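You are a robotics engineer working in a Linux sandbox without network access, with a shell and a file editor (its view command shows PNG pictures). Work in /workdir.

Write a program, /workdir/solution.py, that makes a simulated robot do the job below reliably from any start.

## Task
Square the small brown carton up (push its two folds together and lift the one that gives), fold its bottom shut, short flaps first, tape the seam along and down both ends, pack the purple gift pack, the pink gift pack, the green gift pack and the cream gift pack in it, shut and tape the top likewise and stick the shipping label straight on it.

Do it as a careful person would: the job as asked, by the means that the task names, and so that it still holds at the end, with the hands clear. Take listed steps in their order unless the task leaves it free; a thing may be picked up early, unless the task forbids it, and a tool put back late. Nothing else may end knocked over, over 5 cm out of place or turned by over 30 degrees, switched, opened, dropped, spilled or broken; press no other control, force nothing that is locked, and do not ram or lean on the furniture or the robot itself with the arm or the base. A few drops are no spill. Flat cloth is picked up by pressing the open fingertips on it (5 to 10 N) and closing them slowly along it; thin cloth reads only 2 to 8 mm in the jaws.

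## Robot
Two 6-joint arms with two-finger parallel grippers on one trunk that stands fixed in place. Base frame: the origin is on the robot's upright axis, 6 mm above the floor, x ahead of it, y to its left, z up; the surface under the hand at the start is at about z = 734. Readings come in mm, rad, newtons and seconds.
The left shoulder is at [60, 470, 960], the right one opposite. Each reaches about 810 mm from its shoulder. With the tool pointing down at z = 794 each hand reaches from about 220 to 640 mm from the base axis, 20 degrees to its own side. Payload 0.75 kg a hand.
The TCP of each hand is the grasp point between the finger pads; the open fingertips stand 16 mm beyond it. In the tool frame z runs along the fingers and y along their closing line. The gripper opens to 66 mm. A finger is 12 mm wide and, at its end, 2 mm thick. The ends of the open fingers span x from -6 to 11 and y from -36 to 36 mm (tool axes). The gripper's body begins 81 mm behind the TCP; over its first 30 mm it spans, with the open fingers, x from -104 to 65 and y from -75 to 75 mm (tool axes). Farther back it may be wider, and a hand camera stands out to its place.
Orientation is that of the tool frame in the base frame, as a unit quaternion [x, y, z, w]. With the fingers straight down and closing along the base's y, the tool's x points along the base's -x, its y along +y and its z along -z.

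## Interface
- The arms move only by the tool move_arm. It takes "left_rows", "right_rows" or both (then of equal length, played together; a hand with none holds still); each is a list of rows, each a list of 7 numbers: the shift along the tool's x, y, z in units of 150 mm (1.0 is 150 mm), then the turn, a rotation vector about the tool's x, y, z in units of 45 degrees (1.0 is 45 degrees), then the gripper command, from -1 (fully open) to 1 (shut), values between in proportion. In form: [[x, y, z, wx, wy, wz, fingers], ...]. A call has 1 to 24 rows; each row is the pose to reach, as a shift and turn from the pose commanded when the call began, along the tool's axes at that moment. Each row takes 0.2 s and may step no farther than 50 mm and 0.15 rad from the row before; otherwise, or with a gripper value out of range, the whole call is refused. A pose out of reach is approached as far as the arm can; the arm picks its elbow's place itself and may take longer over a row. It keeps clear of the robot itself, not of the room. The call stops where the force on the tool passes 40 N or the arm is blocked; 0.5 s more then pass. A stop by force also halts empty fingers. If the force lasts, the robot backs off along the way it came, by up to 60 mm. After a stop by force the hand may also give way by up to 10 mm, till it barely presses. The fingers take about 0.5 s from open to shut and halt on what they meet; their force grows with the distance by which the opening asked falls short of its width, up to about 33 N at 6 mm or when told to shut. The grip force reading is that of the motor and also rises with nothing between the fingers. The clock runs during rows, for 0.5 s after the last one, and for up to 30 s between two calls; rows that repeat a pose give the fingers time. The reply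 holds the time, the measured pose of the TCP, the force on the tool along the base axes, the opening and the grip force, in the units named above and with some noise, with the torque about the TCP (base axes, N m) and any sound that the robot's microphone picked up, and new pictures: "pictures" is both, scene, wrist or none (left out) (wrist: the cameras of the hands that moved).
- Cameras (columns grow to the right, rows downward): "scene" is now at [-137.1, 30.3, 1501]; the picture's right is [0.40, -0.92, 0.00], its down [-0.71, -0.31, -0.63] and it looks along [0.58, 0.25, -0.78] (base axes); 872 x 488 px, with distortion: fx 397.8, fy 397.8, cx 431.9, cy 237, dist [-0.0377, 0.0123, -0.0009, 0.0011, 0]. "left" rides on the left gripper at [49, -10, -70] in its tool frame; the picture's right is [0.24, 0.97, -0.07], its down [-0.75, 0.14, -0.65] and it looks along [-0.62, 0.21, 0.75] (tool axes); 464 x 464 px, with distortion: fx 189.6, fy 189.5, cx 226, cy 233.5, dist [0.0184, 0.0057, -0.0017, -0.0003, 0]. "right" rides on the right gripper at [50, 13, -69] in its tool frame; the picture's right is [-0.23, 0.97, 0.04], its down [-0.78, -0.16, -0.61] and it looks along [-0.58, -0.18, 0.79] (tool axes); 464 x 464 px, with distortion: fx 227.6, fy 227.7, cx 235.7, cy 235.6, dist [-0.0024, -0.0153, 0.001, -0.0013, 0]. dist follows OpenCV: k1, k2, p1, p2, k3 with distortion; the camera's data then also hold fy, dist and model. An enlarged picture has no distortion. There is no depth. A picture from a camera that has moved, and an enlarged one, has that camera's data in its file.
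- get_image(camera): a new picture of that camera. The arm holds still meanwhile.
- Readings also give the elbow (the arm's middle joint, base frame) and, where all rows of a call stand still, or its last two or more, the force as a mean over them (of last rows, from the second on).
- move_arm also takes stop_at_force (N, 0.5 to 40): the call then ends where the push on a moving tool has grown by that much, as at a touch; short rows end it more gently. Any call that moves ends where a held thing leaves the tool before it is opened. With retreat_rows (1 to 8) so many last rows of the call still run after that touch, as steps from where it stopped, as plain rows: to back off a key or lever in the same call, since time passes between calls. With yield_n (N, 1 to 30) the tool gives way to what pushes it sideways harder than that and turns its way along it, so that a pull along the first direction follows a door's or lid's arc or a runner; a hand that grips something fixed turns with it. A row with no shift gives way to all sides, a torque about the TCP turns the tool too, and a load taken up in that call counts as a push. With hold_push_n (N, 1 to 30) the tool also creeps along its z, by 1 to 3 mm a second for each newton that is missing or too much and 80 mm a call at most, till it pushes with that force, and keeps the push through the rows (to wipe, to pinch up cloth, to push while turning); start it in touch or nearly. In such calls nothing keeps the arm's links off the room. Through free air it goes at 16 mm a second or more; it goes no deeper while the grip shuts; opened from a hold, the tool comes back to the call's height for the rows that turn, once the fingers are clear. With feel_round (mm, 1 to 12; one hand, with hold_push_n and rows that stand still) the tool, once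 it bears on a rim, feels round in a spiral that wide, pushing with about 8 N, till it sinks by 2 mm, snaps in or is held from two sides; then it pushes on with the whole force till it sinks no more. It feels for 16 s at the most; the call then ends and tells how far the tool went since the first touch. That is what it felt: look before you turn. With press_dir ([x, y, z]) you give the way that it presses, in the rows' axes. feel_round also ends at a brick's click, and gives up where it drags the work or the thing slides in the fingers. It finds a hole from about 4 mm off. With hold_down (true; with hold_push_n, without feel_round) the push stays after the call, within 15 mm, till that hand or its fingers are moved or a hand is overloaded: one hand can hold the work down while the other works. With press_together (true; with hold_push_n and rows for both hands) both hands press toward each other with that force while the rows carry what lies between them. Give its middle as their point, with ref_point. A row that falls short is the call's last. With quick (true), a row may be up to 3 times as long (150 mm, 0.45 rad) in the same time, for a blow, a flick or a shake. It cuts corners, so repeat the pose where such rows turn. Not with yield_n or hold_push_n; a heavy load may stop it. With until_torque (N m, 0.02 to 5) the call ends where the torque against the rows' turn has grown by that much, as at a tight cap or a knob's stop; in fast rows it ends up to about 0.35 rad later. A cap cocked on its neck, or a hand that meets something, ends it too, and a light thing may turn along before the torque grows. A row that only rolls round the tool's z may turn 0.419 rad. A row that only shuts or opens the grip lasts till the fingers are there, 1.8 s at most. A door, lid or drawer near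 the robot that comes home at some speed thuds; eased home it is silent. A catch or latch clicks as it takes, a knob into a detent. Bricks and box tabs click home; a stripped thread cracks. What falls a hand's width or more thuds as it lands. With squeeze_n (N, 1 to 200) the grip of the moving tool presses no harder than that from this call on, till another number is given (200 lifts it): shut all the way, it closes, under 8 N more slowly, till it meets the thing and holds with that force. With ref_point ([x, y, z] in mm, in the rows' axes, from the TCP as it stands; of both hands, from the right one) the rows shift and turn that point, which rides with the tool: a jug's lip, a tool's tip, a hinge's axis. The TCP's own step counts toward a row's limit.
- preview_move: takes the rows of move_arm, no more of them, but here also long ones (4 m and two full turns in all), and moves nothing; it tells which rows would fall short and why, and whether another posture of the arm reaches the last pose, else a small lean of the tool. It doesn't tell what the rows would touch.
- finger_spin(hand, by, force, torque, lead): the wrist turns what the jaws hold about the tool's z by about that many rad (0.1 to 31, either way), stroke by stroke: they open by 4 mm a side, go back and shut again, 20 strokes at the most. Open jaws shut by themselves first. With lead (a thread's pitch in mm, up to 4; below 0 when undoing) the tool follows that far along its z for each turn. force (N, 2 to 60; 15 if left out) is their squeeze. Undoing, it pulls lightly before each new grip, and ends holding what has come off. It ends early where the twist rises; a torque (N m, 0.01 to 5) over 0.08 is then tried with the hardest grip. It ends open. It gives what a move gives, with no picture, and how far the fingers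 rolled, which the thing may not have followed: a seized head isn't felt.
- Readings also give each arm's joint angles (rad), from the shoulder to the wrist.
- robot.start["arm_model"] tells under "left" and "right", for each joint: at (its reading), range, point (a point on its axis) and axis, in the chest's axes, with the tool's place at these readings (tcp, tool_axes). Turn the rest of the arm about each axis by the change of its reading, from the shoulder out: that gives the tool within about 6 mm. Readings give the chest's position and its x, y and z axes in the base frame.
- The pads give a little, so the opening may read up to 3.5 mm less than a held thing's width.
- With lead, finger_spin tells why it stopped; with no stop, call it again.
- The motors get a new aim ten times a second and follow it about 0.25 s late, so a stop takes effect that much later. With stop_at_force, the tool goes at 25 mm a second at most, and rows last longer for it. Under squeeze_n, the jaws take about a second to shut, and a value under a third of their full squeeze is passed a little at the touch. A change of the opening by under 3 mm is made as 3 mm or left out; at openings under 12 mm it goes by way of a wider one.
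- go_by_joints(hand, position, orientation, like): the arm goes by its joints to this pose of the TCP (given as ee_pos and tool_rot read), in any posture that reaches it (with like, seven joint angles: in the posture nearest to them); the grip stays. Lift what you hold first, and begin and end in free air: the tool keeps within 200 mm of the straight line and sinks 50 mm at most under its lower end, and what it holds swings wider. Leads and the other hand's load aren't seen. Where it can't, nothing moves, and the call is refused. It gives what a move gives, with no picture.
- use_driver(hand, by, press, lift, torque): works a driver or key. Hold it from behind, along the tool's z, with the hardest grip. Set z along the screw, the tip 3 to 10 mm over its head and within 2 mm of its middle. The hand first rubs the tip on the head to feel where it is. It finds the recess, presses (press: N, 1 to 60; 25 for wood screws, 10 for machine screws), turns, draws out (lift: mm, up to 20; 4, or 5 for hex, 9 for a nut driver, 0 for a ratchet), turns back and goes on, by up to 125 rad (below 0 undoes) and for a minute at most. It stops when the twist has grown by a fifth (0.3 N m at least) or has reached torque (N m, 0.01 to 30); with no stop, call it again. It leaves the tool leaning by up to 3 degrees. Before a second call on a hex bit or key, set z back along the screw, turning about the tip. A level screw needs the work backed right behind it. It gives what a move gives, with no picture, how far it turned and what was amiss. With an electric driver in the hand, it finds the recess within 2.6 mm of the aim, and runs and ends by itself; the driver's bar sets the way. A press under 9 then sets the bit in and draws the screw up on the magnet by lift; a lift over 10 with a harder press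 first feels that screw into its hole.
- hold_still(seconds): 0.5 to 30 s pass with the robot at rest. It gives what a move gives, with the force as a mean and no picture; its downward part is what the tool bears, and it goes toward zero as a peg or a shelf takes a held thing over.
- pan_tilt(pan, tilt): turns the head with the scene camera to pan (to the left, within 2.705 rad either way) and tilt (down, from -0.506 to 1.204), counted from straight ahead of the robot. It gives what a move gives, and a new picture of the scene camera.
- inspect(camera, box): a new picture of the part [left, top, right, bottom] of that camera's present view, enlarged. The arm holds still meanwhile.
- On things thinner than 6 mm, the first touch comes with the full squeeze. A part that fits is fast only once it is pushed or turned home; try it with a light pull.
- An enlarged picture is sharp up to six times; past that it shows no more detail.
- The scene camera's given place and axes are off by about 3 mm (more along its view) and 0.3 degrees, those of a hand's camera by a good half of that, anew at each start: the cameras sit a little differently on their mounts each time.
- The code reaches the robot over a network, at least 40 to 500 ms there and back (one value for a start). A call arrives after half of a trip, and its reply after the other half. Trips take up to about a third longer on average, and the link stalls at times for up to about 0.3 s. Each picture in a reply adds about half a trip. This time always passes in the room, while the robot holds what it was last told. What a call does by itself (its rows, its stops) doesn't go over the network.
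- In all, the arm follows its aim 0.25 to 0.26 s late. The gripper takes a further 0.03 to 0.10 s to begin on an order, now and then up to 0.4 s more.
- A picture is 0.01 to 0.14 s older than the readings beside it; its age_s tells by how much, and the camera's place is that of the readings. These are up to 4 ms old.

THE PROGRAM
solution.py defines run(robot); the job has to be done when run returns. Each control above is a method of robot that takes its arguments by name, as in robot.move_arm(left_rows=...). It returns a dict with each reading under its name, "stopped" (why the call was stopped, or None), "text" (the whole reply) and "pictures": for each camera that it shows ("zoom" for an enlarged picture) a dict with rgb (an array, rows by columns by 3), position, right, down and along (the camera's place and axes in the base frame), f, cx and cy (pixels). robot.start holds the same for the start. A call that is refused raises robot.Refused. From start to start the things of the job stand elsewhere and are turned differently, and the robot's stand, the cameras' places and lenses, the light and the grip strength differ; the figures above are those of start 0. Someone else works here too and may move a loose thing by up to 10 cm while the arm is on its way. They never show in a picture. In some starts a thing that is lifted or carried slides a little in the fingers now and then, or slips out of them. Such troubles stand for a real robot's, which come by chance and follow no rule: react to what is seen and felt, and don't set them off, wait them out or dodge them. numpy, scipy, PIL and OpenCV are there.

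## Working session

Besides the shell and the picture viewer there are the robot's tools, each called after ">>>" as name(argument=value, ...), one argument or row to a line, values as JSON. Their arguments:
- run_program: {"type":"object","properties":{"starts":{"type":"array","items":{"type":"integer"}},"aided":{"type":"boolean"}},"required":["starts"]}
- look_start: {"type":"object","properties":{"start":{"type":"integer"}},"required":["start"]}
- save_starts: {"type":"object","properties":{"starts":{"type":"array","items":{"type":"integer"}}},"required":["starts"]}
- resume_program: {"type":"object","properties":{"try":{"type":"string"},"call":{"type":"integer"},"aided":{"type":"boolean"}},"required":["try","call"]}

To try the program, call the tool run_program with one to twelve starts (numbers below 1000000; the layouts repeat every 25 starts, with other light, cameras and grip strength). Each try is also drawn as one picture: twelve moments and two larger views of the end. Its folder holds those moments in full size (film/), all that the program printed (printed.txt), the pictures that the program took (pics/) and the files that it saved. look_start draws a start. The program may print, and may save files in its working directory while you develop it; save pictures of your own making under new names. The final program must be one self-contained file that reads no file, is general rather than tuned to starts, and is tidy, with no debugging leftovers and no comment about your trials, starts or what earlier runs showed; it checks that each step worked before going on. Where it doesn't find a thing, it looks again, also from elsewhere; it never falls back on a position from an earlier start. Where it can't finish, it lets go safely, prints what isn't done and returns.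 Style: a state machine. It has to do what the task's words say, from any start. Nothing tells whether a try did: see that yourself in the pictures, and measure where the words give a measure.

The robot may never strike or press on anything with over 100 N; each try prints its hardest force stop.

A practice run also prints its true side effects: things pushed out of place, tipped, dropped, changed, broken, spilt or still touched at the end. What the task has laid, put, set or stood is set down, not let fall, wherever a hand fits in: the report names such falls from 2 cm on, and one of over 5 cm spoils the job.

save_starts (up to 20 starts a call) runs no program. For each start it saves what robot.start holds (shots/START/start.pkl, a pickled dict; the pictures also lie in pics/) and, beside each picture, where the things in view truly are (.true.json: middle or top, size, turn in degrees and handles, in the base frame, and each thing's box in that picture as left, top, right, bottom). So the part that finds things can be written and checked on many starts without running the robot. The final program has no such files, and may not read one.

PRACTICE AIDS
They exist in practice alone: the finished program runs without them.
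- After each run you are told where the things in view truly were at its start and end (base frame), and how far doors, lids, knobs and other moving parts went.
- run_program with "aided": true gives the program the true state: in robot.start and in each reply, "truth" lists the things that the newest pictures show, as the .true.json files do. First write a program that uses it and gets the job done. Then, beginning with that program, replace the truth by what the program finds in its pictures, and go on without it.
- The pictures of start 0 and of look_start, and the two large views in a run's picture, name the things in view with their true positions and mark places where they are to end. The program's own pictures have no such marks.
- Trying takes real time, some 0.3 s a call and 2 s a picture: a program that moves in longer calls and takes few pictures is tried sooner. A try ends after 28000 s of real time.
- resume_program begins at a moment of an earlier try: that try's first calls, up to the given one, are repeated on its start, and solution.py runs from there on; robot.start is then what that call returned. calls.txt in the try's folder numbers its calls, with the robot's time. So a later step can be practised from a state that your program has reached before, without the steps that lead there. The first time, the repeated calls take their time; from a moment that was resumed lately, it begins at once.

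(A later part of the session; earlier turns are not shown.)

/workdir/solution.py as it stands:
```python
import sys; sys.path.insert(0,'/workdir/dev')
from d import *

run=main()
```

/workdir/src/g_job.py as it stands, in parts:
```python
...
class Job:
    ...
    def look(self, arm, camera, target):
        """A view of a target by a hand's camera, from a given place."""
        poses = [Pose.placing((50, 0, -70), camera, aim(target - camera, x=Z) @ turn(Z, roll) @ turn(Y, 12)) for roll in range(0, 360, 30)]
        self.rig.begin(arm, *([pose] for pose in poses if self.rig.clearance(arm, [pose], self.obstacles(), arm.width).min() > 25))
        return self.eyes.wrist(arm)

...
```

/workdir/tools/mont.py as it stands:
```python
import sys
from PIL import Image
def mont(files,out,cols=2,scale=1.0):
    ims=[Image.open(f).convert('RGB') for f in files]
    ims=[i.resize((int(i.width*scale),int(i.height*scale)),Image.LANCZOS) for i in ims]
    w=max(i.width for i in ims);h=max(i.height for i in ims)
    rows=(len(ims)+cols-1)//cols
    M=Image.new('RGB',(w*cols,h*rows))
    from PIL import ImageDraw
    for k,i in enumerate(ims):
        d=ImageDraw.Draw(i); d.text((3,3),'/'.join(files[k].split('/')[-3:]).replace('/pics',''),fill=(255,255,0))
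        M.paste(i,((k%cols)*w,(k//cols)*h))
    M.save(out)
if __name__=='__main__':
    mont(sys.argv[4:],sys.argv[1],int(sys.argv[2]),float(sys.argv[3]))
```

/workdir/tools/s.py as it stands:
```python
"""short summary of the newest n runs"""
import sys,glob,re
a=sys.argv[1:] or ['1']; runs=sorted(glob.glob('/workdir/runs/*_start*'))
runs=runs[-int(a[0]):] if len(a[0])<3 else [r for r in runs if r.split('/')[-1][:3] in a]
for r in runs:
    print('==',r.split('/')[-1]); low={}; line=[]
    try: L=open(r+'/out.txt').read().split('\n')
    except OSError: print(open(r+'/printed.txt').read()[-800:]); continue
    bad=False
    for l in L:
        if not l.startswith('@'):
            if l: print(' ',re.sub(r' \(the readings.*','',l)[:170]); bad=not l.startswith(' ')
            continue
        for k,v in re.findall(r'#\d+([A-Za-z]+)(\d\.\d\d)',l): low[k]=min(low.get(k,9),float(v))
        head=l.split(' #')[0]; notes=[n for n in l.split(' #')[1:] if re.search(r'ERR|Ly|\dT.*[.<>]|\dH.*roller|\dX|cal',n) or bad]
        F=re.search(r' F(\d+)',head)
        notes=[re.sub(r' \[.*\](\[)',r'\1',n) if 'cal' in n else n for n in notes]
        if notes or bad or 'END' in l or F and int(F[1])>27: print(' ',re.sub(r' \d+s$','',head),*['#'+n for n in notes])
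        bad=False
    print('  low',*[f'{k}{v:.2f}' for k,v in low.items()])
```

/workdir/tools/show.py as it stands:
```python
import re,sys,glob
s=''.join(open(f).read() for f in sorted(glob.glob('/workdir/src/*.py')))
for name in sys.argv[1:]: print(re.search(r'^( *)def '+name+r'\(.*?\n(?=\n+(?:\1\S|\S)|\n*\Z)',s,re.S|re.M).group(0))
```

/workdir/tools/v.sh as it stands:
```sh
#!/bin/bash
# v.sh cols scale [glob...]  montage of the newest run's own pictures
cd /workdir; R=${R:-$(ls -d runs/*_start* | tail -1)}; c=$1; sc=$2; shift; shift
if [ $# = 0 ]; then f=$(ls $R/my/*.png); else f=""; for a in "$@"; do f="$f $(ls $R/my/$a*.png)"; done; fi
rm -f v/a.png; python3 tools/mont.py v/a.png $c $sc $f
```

>>> run_program(
  starts=[0,1,2],
  aided=true,
)

```text
start 0: the program ran to its end; ended at 447 s after 224 calls; force stops 0; side effects: none; picture: runs/095_start0/film.png
truly, at the start (base frame, mm): small brown carton middle [398.0, 157.0, 735.0], turned -92.0 degrees; purple gift pack middle [483.0, 373.0, 751.0], turned -100.0 degrees; small brown carton inside top [354.0, 159.0, 822.0], turned -92.0 degrees; pink gift pack middle [607.0, 362.0, 751.0], turned -56.0 degrees; green gift pack middle [389.0, 376.0, 751.0], turned 70.0 degrees; cream gift pack middle [292.0, 419.0, 751.0], turned 89.0 degrees; shipping label middle [625.0, -158.0, 809.0], turned -92.0 degrees; small brown carton back bottom flap middle [297.0, -9.0, 745.0], turned to 0.0 degrees (shut 90.0, open 0.0); small brown carton back wall middle [391.0, -13.0, 745.0], turned to 178.0 degrees (shut 90.0, open 0.0); small brown carton front bottom flap middle [305.0, 161.0, 735.0], turned to 0.0 degrees (shut 90.0, open 0.0); small brown carton left bottom flap middle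 [310.0, 196.0, 742.0], turned to 0.0 degrees (shut 90.0, open 0.0); small brown carton back top flap middle [485.0, -17.0, 745.0], turned to 0.0 degrees (shut 90.0, open 0.0); small brown carton left wall middle [400.0, 192.0, 742.0], turned to 2.0 degrees (shut 90.0, open 0.0); small brown carton front top flap middle [492.0, 153.0, 735.0], turned to 0.0 degrees (shut 90.0, open 0.0); small brown carton left top flap middle [490.0, 188.0, 742.0], turned to 0.0 degrees (shut 90.0, open 0.0); red tape gun middle [396.0, -294.0, 763.0], turned 60.0 degrees
truly, at the end (base frame, mm): small brown carton middle [357.0, -95.0, 870.0], turned -26.0 degrees; purple gift pack middle [483.0, 373.0, 751.0], turned -100.0 degrees; small brown carton inside top [394.0, -17.0, 915.0], turned -26.0 degrees; pink gift pack middle [607.0, 362.0, 751.0], turned -56.0 degrees; green gift pack middle [391.0, 381.0, 751.0], turned 71.0 degrees; cream gift pack middle [292.0, 419.0, 751.0], turned 89.0 degrees; shipping label middle [625.0, -158.0, 809.0], turned -92.0 degrees; red tape gun middle [399.0, -291.0, 763.0], turned 60.0 degrees; white liner pad middle [466.0, -612.0, 748.0], turned -86.0 degrees
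truly, parts that move: small brown carton back bottom flap turns from 90 (shut) to 0 (open) degrees: 0 at the start, -2.8 to 89.7 on the way, 89.7 at the end; small brown carton back wall turns from 90 (shut) to 0 (open) degrees: 178 at the start, 73.7 to 178 on the way, 91.5 at the end; small brown carton front bottom flap turns from 90 (shut) to 0 (open) degrees: 0 at the start, -2.8 to 90.3 on the way, 90.2 at the end; small brown carton left bottom flap turns from 90 (shut) to 0 (open) degrees: 0 at the start, -2 to 163.5 on the way, 89.9 at the end; small brown carton back top flap turns from 90 (shut) to 0 (open) degrees: 0 at the start, -2.6 to 2.2 on the way, 1.3 at the end; small brown carton left wall turns from 90 (shut) to 0 (open) degrees: 2 at the start, 2 to 106.3 on the way, 88.5 at the end; small brown carton front top flap turns from 90 (shut) to 0 (open) degrees: 0 at the start, -0.5 to 4.3 on the way, 0.4 at the end; small brown carton left top flap turns from 90 (shut) to 0 (open) degrees: 0 at the start, 0 to 0.1 on the way, 0.1 at the end

start 1: the program ran to its end; ended at 999 s after 443 calls; force stops 0; side effects: none; picture: runs/095_start1/film.png
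truly, at the start (base frame, mm): small brown carton middle [378.0, 60.0, 737.0], turned -99.0 degrees; purple gift pack middle [364.0, 347.0, 752.0], turned -127.0 degrees; small brown carton inside top [334.0, 67.0, 824.0], turned -99.0 degrees; pink gift pack middle [479.0, 327.0, 752.0], turned -82.0 degrees; green gift pack middle [597.0, 325.0, 752.0], turned -115.0 degrees; cream gift pack middle [710.0, 328.0, 752.0], turned -96.0 degrees; shipping label middle [672.0, -265.0, 811.0], turned -93.0 degrees; small brown carton back wall middle [352.0, -108.0, 747.0], turned to 178.0 degrees (shut 90.0, open 0.0); small brown carton back bottom flap middle [260.0, -94.0, 747.0], turned to 0.0 degrees (shut 90.0, open 0.0); small brown carton back top flap middle [445.0, -122.0, 747.0], turned to 0.0 degrees (shut 90.0, open 0.0); small brown carton left wall middle [383.0, 95.0, 744.0], turned to 2.0 degrees (shut 90.0, open 0.0); small brown carton front bottom flap middle [285.0, 74.0, 737.0], turned to 0.0 degrees (shut 90.0, open 0.0); small brown carton front top flap middle [471.0, 46.0, 737.0], turned to 0.0 degrees (shut 90.0, open 0.0); small brown carton left bottom flap middle [294.0, 108.0, 744.0], turned to 0.0 degrees (shut 90.0, open 0.0); small brown carton left top flap middle [472.0, 81.0, 744.0], turned to 0.0 degrees (shut 90.0, open 0.0); red tape gun middle [443.0, -438.0, 765.0], turned 4.0 degrees
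truly, at the end (base frame, mm): small brown carton middle [354.0, -61.0, 788.0], turned 157.0 degrees; purple gift pack middle [335.0, 37.0, 759.0], turned -116.0 degrees; small brown carton inside top [388.0, 19.0, 743.0], turned 157.0 degrees; pink gift pack middle [392.0, 16.0, 755.0], turned -115.0 degrees; green gift pack middle [324.0, 49.0, 791.0], turned -117.0 degrees; cream gift pack middle [384.0, 21.0, 789.0], turned -115.0 degrees; shipping label middle [672.0, -265.0, 811.0], turned -93.0 degrees; red tape gun middle [448.0, -436.0, 765.0], turned 10.0 degrees
truly, parts that move: small brown carton back wall turns from 90 (shut) to 0 (open) degrees: 178 at the start, 75.5 to 178 on the way, 88.6 at the end; small brown carton back bottom flap turns from 90 (shut) to 0 (open) degrees: 0 at the start, -5.5 to 90 on the way, 90 at the end; small brown carton back top flap turns from 90 (shut) to 0 (open) degrees: 0 at the start, -41.9 to 90.3 on the way, 90.3 at the end; small brown carton left wall turns from 90 (shut) to 0 (open) degrees: 2 at the start, 2 to 104.5 on the way, 91.4 at the end; small brown carton front bottom flap turns from 90 (shut) to 0 (open) degrees: 0 at the start, -5.7 to 90.3 on the way, 90 at the end; small brown carton front top flap turns from 90 (shut) to 0 (open) degrees: 0 at the start, -43.1 to 90.3 on the way, 90.2 at the end; small brown carton left bottom flap turns from 90 (shut) to 0 (open) degrees: 0 at the start, -1.9 to 162.1 on the way, 89.7 at the end; small brown carton left top flap turns from 90 (shut) to 0 (open) degrees: 0 at the start, 0 to 153.1 on the way, 90 at the end

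start 2: the program ran to its end; ended at 1323 s after 570 calls; force stops 1, the hardest at 40 N; side effects: none; picture: runs/095_start2/film.png
truly, at the start (base frame, mm): small brown carton middle [434.0, 166.0, 733.0], turned -103.0 degrees; purple gift pack middle [564.0, 496.0, 749.0], turned -74.0 degrees; small brown carton inside top [391.0, 176.0, 819.0], turned -103.0 degrees; pink gift pack middle [241.0, 331.0, 749.0], turned 102.0 degrees; green gift pack middle [319.0, 455.0, 749.0], turned 98.0 degrees; cream gift pack middle [480.0, 399.0, 749.0], turned 46.0 degrees; shipping label middle [634.0, -121.0, 806.0], turned -81.0 degrees; small brown carton back bottom flap middle [306.0, 21.0, 743.0], turned to 0.0 degrees (shut 90.0, open 0.0); small brown carton back wall middle [397.0, 0.0, 743.0], turned to 178.0 degrees (shut 90.0, open 0.0); small brown carton front bottom flap middle [343.0, 186.0, 733.0], turned to 0.0 degrees (shut 90.0, open 0.0); small brown carton left bottom flap middle [354.0, 220.0, 740.0], turned to 0.0 degrees (shut 90.0, open 0.0); small brown carton back top flap middle [489.0, -20.0, 743.0], turned to 0.0 degrees (shut 90.0, open 0.0); small brown carton left wall middle [442.0, 200.0, 740.0], turned to 2.0 degrees (shut 90.0, open 0.0); small brown carton front top flap middle [526.0, 145.0, 733.0], turned to 0.0 degrees (shut 90.0, open 0.0); small brown carton left top flap middle [530.0, 181.0, 740.0], turned to 0.0 degrees (shut 90.0, open 0.0); red tape gun middle [402.0, -305.0, 760.0], turned 57.0 degrees
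truly, at the end (base frame, mm): small brown carton middle [391.0, -5.0, 783.0], turned -175.0 degrees; purple gift pack middle [324.0, 74.0, 756.0], turned -88.0 degrees; small brown carton inside top [384.0, 81.0, 739.0], turned -175.0 degrees; pink gift pack middle [392.0, 78.0, 752.0], turned 93.0 degrees; green gift pack middle [315.0, 73.0, 791.0], turned 95.0 degrees; cream gift pack middle [379.0, 82.0, 787.0], turned 92.0 degrees; shipping label middle [395.0, 32.0, 836.0], turned -85.0 degrees; red tape gun middle [414.0, -310.0, 760.0], turned 52.0 degrees; white liner pad middle [500.0, -565.0, 744.0], turned -82.0 degrees; small brown carton back wall middle [378.0, 168.0, 783.0], turned to 89.5 degrees (shut 90.0, open 0.0); small brown carton back top flap middle [382.0, 125.0, 834.0], turned to 89.9 degrees (shut 90.0, open 0.0)
truly, parts that move: small brown carton back bottom flap turns from 90 (shut) to 0 (open) degrees: 0 at the start, -2.5 to 90 on the way, 90 at the end; small brown carton back wall turns from 90 (shut) to 0 (open) degrees: 178 at the start, 75.3 to 178 on the way, 89.5 at the end; small brown carton front bottom flap turns from 90 (shut) to 0 (open) degrees: 0 at the start, -2.7 to 90.3 on the way, 90 at the end; small brown carton left bottom flap turns from 90 (shut) to 0 (open) degrees: 0 at the start, -0.8 to 163.5 on the way, 89.7 at the end; small brown carton back top flap turns from 90 (shut) to 0 (open) degrees: 0 at the start, -46.5 to 89.9 on the way, 89.9 at the end; small brown carton left wall turns from 90 (shut) to 0 (open) degrees: 2 at the start, 2 to 104.7 on the way, 90.5 at the end; small brown carton front top flap turns from 90 (shut) to 0 (open) degrees: 0 at the start, -47.4 to 90.3 on the way, 90 at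 the end; small brown carton left top flap turns from 90 (shut) to 0 (open) degrees: 0 at the start, 0 to 155.4 on the way, 89.8 at the end
```

```bash
cd /workdir && python3 tools/s.py 3
```

```text
== 095_start0
  @19 calibrate_arms F8 #40cal0.62[3,-2,5]
  @85 check_opened F5 #88Ly0.57 th18[6,-2,-1]
  @96 check_standing F5 #98C0.74th15 ERR [6,-2,1] yaw0.0 th-0.2 [0,0,0,0]
  @98 square_carton F15 #103C0.79th15 ERR [6,-2,1] yaw-0.0 th-0.0 [-2,0,0,0]
  @113 check_bottom_short_flaps F6 #116C0.72[94,94,-2,-1] ERR [6,-1,1] yaw0.3 th0.1 [1,1,0,0]
  @116 turn_carton F12 #117C0.73 ERR [6,-1,1] yaw0.5 th-0.1 [1,2,0,0] #125C0.73 ERR [6,-2,1] yaw-0.3 th0.3 [1,1,0,0]
  @125 fold_bottom_long_flaps F14 #126C0.72[93,94,-2,0] ERR [6,-2,1] yaw-0.3 th0.3 [1,1,0,0]
  @138 hold_lid F16 #150C0.65[90,89,88,90] ERR [5,-1,0] yaw0.4 th0.1 [0,-1,-2,1]
  @163 straighten_gun F17 #165H0.86[-1,0,-2][0,-4,-1]rollerErr[6,-9,5] #167H0.86[0,0,-1][-2,-6,-1]rollerErr[4,-16,1]
  check_tape: the right hand does not reach there
  @208 check_tape F5 #209C0.57[90,90,28,63] ERR [5,-2,0] yaw0.3 th1.0 [0,0,0,0] #210T========= #210T=#
  check_tape: the right hand does not reach there
  @212 check_tape F5 #213C0.59[90,90,25,65] ERR [5,-2,0] yaw0.3 th1.0 [0,0,0,0] #214T========= #214T=#
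  check_tape: the right hand does not reach there
  @216 check_tape F4 #217C0.57[90,90,26,65] ERR [5,-2,0] yaw0.3 th1.1 [0,0,0,0] #218T========= #218T=#
  check_tape: the right hand does not reach there
  @220 check_tape F5 #221C0.58[90,90,25,65] ERR [5,-2,0] yaw0.3 th1.1 [0,0,0,0] #222T========= #222T=#
  @224 END ['shut and tape its bottom']
  low f0.39 p0.32 g0.72 S0.48 l0.70 cal0.62 Ly0.57 C0.57 H0.86
== 095_start1
  @19 calibrate_arms F6 #39cal0.63[-3,0,1]
  @54 open_carton F28
  @85 check_opened F5 #88Ly0.65 th19[1,1,0]
  @162 straighten_gun F16 #164H0.82[-2,-1,-6][0,-1,0]rollerErr[4,-7,0] #166H0.84[-3,0,-7][0,-2,-1]rollerErr[3,-5,-2]
  @203 check_tape F12 #204C0.53[90,90,26,65] ERR [3,0,1] yaw0.3 th-0.2 [0,0,-65,0]
  @323 fold_top_flaps F13 #354C0.69[90,89,80,-25] ERR [2,0,2] yaw0.1 th0.1 [1,1,8,1]
  @381 straighten_gun F19 #383H0.87[-1,-1,-7][1,3,-1]rollerErr[2,-7,-3] #385H0.83[-1,-1,-7][0,4,-1]rollerErr[1,-6,-4]
  check_tape: the right hand does not reach there
  @426 check_tape F5 #427C0.53[90,90,91,64] ERR [5,-2,2] yaw0.4 th-3.2 [0,0,0,0] #428T========= #428T=#
  check_tape: the right hand does not reach there
  @430 check_tape F5 #431C0.54[89,90,91,64] ERR [5,-2,2] yaw0.4 th-3.2 [0,0,0,0] #432T========= #432T=#
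  check_tape: the right hand does not reach there
  @434 check_tape F4 #435C0.53[89,90,91,64] ERR [5,-2,2] yaw0.4 th-3.2 [0,0,0,0] #436T========= #436T=#
  check_tape: the right hand does not reach there
  @438 check_tape F4 #439C0.50[89,90,119,64] ERR [5,-2,2] yaw0.4 th-3.1 [0,0,0,0] #440C0.47[90,90,92,64] ERR [5,-2,2] yaw0.4 th-3.0 [0,0,0,0] #441T========= #441T=#
  @443 END ['shut and tape its top']
  low f0.47 p0.34 g0.74 S0.60 l0.69 cal0.63 Ly0.65 C0.47 H0.45
== 095_start2
  @19 calibrate_arms F7 #40cal0.69[-6,8,-1]
  open_carton: the hands did not meet the folds
  @55 open_carton F16 #59S0.68[3,3,-4]
  check_opened: the carton has not opened
  @87 check_opened F4 #88Ly0.65 th2[3,3,-4]
     #128 L209 !! stopped in row 4 (right hand): the force on the tool passed its limit at 40 N 
  open_carton: stopped in row 4 (right hand): the force on the tool passed its limit at 40 N
  @103 open_carton F35 #107S0.61[3,3,-4]
  check_opened: the carton has not opened
  @134 check_opened F4 #135Ly0.67 th2[2,2,-4]
  @180 check_opened F5 #183Ly0.68 th19[3,2,-4]
  @258 straighten_gun F15 #260H0.84[-3,-1,-4][0,-1,0]rollerErr[6,-5,0] #262H0.87[-2,0,-4][1,0,0]rollerErr[7,-3,-3]
  @481 straighten_gun F18 #483H0.88[-2,-1,-4][1,-2,0]rollerErr[5,-3,-2] #485H0.86[-2,0,-4][1,-1,0]rollerErr[7,-3,-5]
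  @524 check_tape F12 #525C0.57[90,90,27,64] ERR [7,0,-1] yaw0.2 th-1.1 [0,0,0,0]
  @570 END []
  low f0.55 p0.30 g0.77 S0.58 l0.69 cal0.69 Ly0.65 C0.52 H0.74
```

```bash
cd /workdir
ls runs/095_start2/my | tail -44 | grep png | tr '\n' ' '; grep "^@5[2-9]" runs/095_start2/out.txt | cut -c1-220
```

```text
454_zoom.png 468_zoom.png 470_scene.png 471_zoom.png 474_right.png 483_right.png 485_right.png 523_scene.png 524_zoom.png 525_zoom.png 526_zoom.png 529_right.png 532_zoom.png 536_zoom.png 542_zoom.png 543_scene.png 544_zoom.png 548_right.png 554_right.png 555_zoom.png 558_zoom.png 570_zoom.png @55 open_carton F16 0s #59S0.68[3,3,-4]
@524 check_tape F12 1s #525C0.57[90,90,27,64] ERR [7,0,-1] yaw0.2 th-1.1 [0,0,0,0] #526T========= #526T=# #529T=#
@531 clear_feeder F13 1s #532C0.57 #536C0.55 #542C0.52
@542 take_label F9 0s #543l0.70 #544S0.74[3,2,-2] #548S0.58[-4,3,-2]
@554 stick_label F8 1s #555C0.56 #570C0.52
@570 END []
```

```bash
cd /workdir && R=runs/095_start2 tools/v.sh 3 0.62 526 558 570 529 548 554
```

```text
(no output)
```

View /workdir/v/a.png

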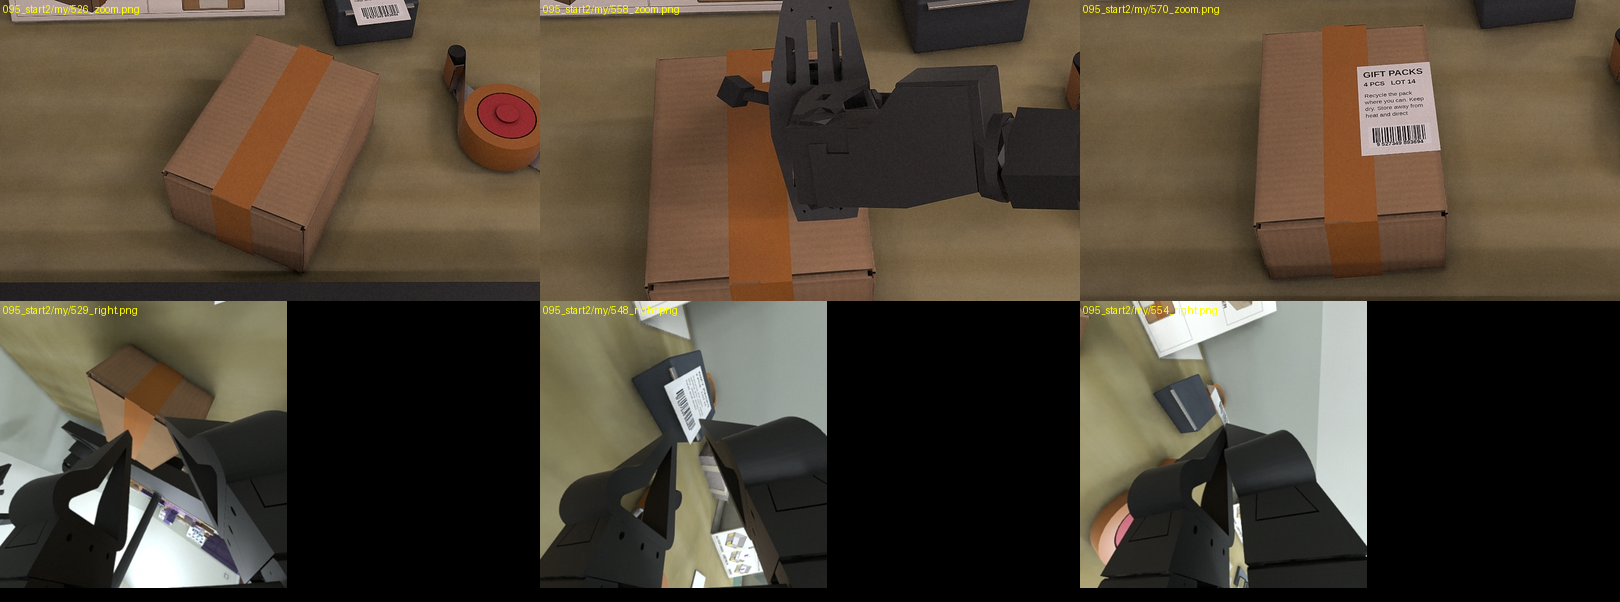

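```bash
cd /workdir && cat > tools/op.py <<'E'
"""compact trace of the openings in runs"""
import sys,glob,re
for r in [r for a in sys.argv[1:] for r in sorted(glob.glob(f'/workdir/runs/{a}*'))]:
    b=[(int(l.split()[0][1:]),l.split()[1]) for l in open(r+'/out.txt') if l[0]=='@']; L={int(l.split()[0][1:]):l for l in open(r+'/full.txt') if l[0]=='#'}
    for (a,n),(e,_) in zip(b,b[1:]):
        if n!='open_carton': continue
        g=lambda k,s:[list(map(int,x.split(','))) for x in (re.findall(s+r' p\[(\S+)\] F\[(\S+)\]',L[k]) or [()])[0]]
        l0,r0=g(a+7,'l')[0],g(a+8,'r')[0]
        print(r[-10:],a,'L',l0,'R',r0,*[f'{v[0][1]-r0[1]},{v[0][2]-r0[2]}'+(f'F{-v[1][1]}' if v[1][1]<-6 else '') for k in range(a+10,min(e,a+34)) for v in [g(k,'r')] if v and v[0][2]-r0[2]<130])
E
python3 tools/op.py 095; python3 tools/show.py look; grep -n "^@163\|^@54 \|^@55 " runs/095_start[01]/out.txt | cut -c1-60
```

```text
    def look(self, arm, camera, target):
        """A view of a target by a hand's camera, from a given place."""
        poses = [Pose.placing((50, 0, -70), camera, aim(target - camera, x=Z) @ turn(Z, roll) @ turn(Y, 12)) for roll in range(0, 360, 30)]
        self.rig.begin(arm, *([pose] for pose in poses if self.rig.clearance(arm, [pose], self.obstacles(), arm.width).min() > 25))
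        return self.eyes.wrist(arm)

runs/095_start0/out.txt:4:@55 open_carton F27 0s #59S0.48[5,
runs/095_start0/out.txt:15:@163 straighten_gun F17 0s #165H0
runs/095_start1/out.txt:4:@54 open_carton F28 0s #58S0.64[1,Traceback (most recent call last):
  File "/workdir/tools/op.py", line 8, in <module>
    l0,r0=g(a+7,'l')[0],g(a+8,'r')[0]
          ~~~~~~~~~~^^^
IndexError: list index out of range
```

```bash
cd /workdir && wc -l src/*.py && cat tools/go.sh && ls tools runs | tail -60
```

```text
  168 src/a_geometry.py
  283 src/b_arms.py
  186 src/c_vision.py
  115 src/d_things.py
  218 src/e_finding.py
  105 src/f_bench.py
  745 src/g_job.py
 1820 total
#!/bin/bash
# go.sh "main args" ["extra code"]
printf "import sys; sys.path.insert(0,'/workdir/dev')\nfrom d import *\n%s\nrun=main(%s)\n" "$2" "$1" > /workdir/solution.py
062_start1
063_start1
064_start1
065_start1
066_start1
067_start1
068_start1
069_start1
070_start1
071_start1
072_start1
073_start1
074_start1
075_start1
076_start1
077_start1
078_start1
079_start1
080_start1
081_start1
082_start1
083_start1
085_start1
086_start1
086_start4
087_start4
088_start1
089_start1
090_start1
091_start1
092_start0
092_start1
092_start4
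093_start4
094_start4
095_start0
095_start1
095_start2

tools:
cartons.py
dry.py
dry2.py
dryall.sh
drymore.py
ed.py
f.sh
finders.py
go.sh
j.py
k.py
last.py
lay.py
mont.py
o.sh
op.py
s.py
show.py
truepose.py
v.sh
```

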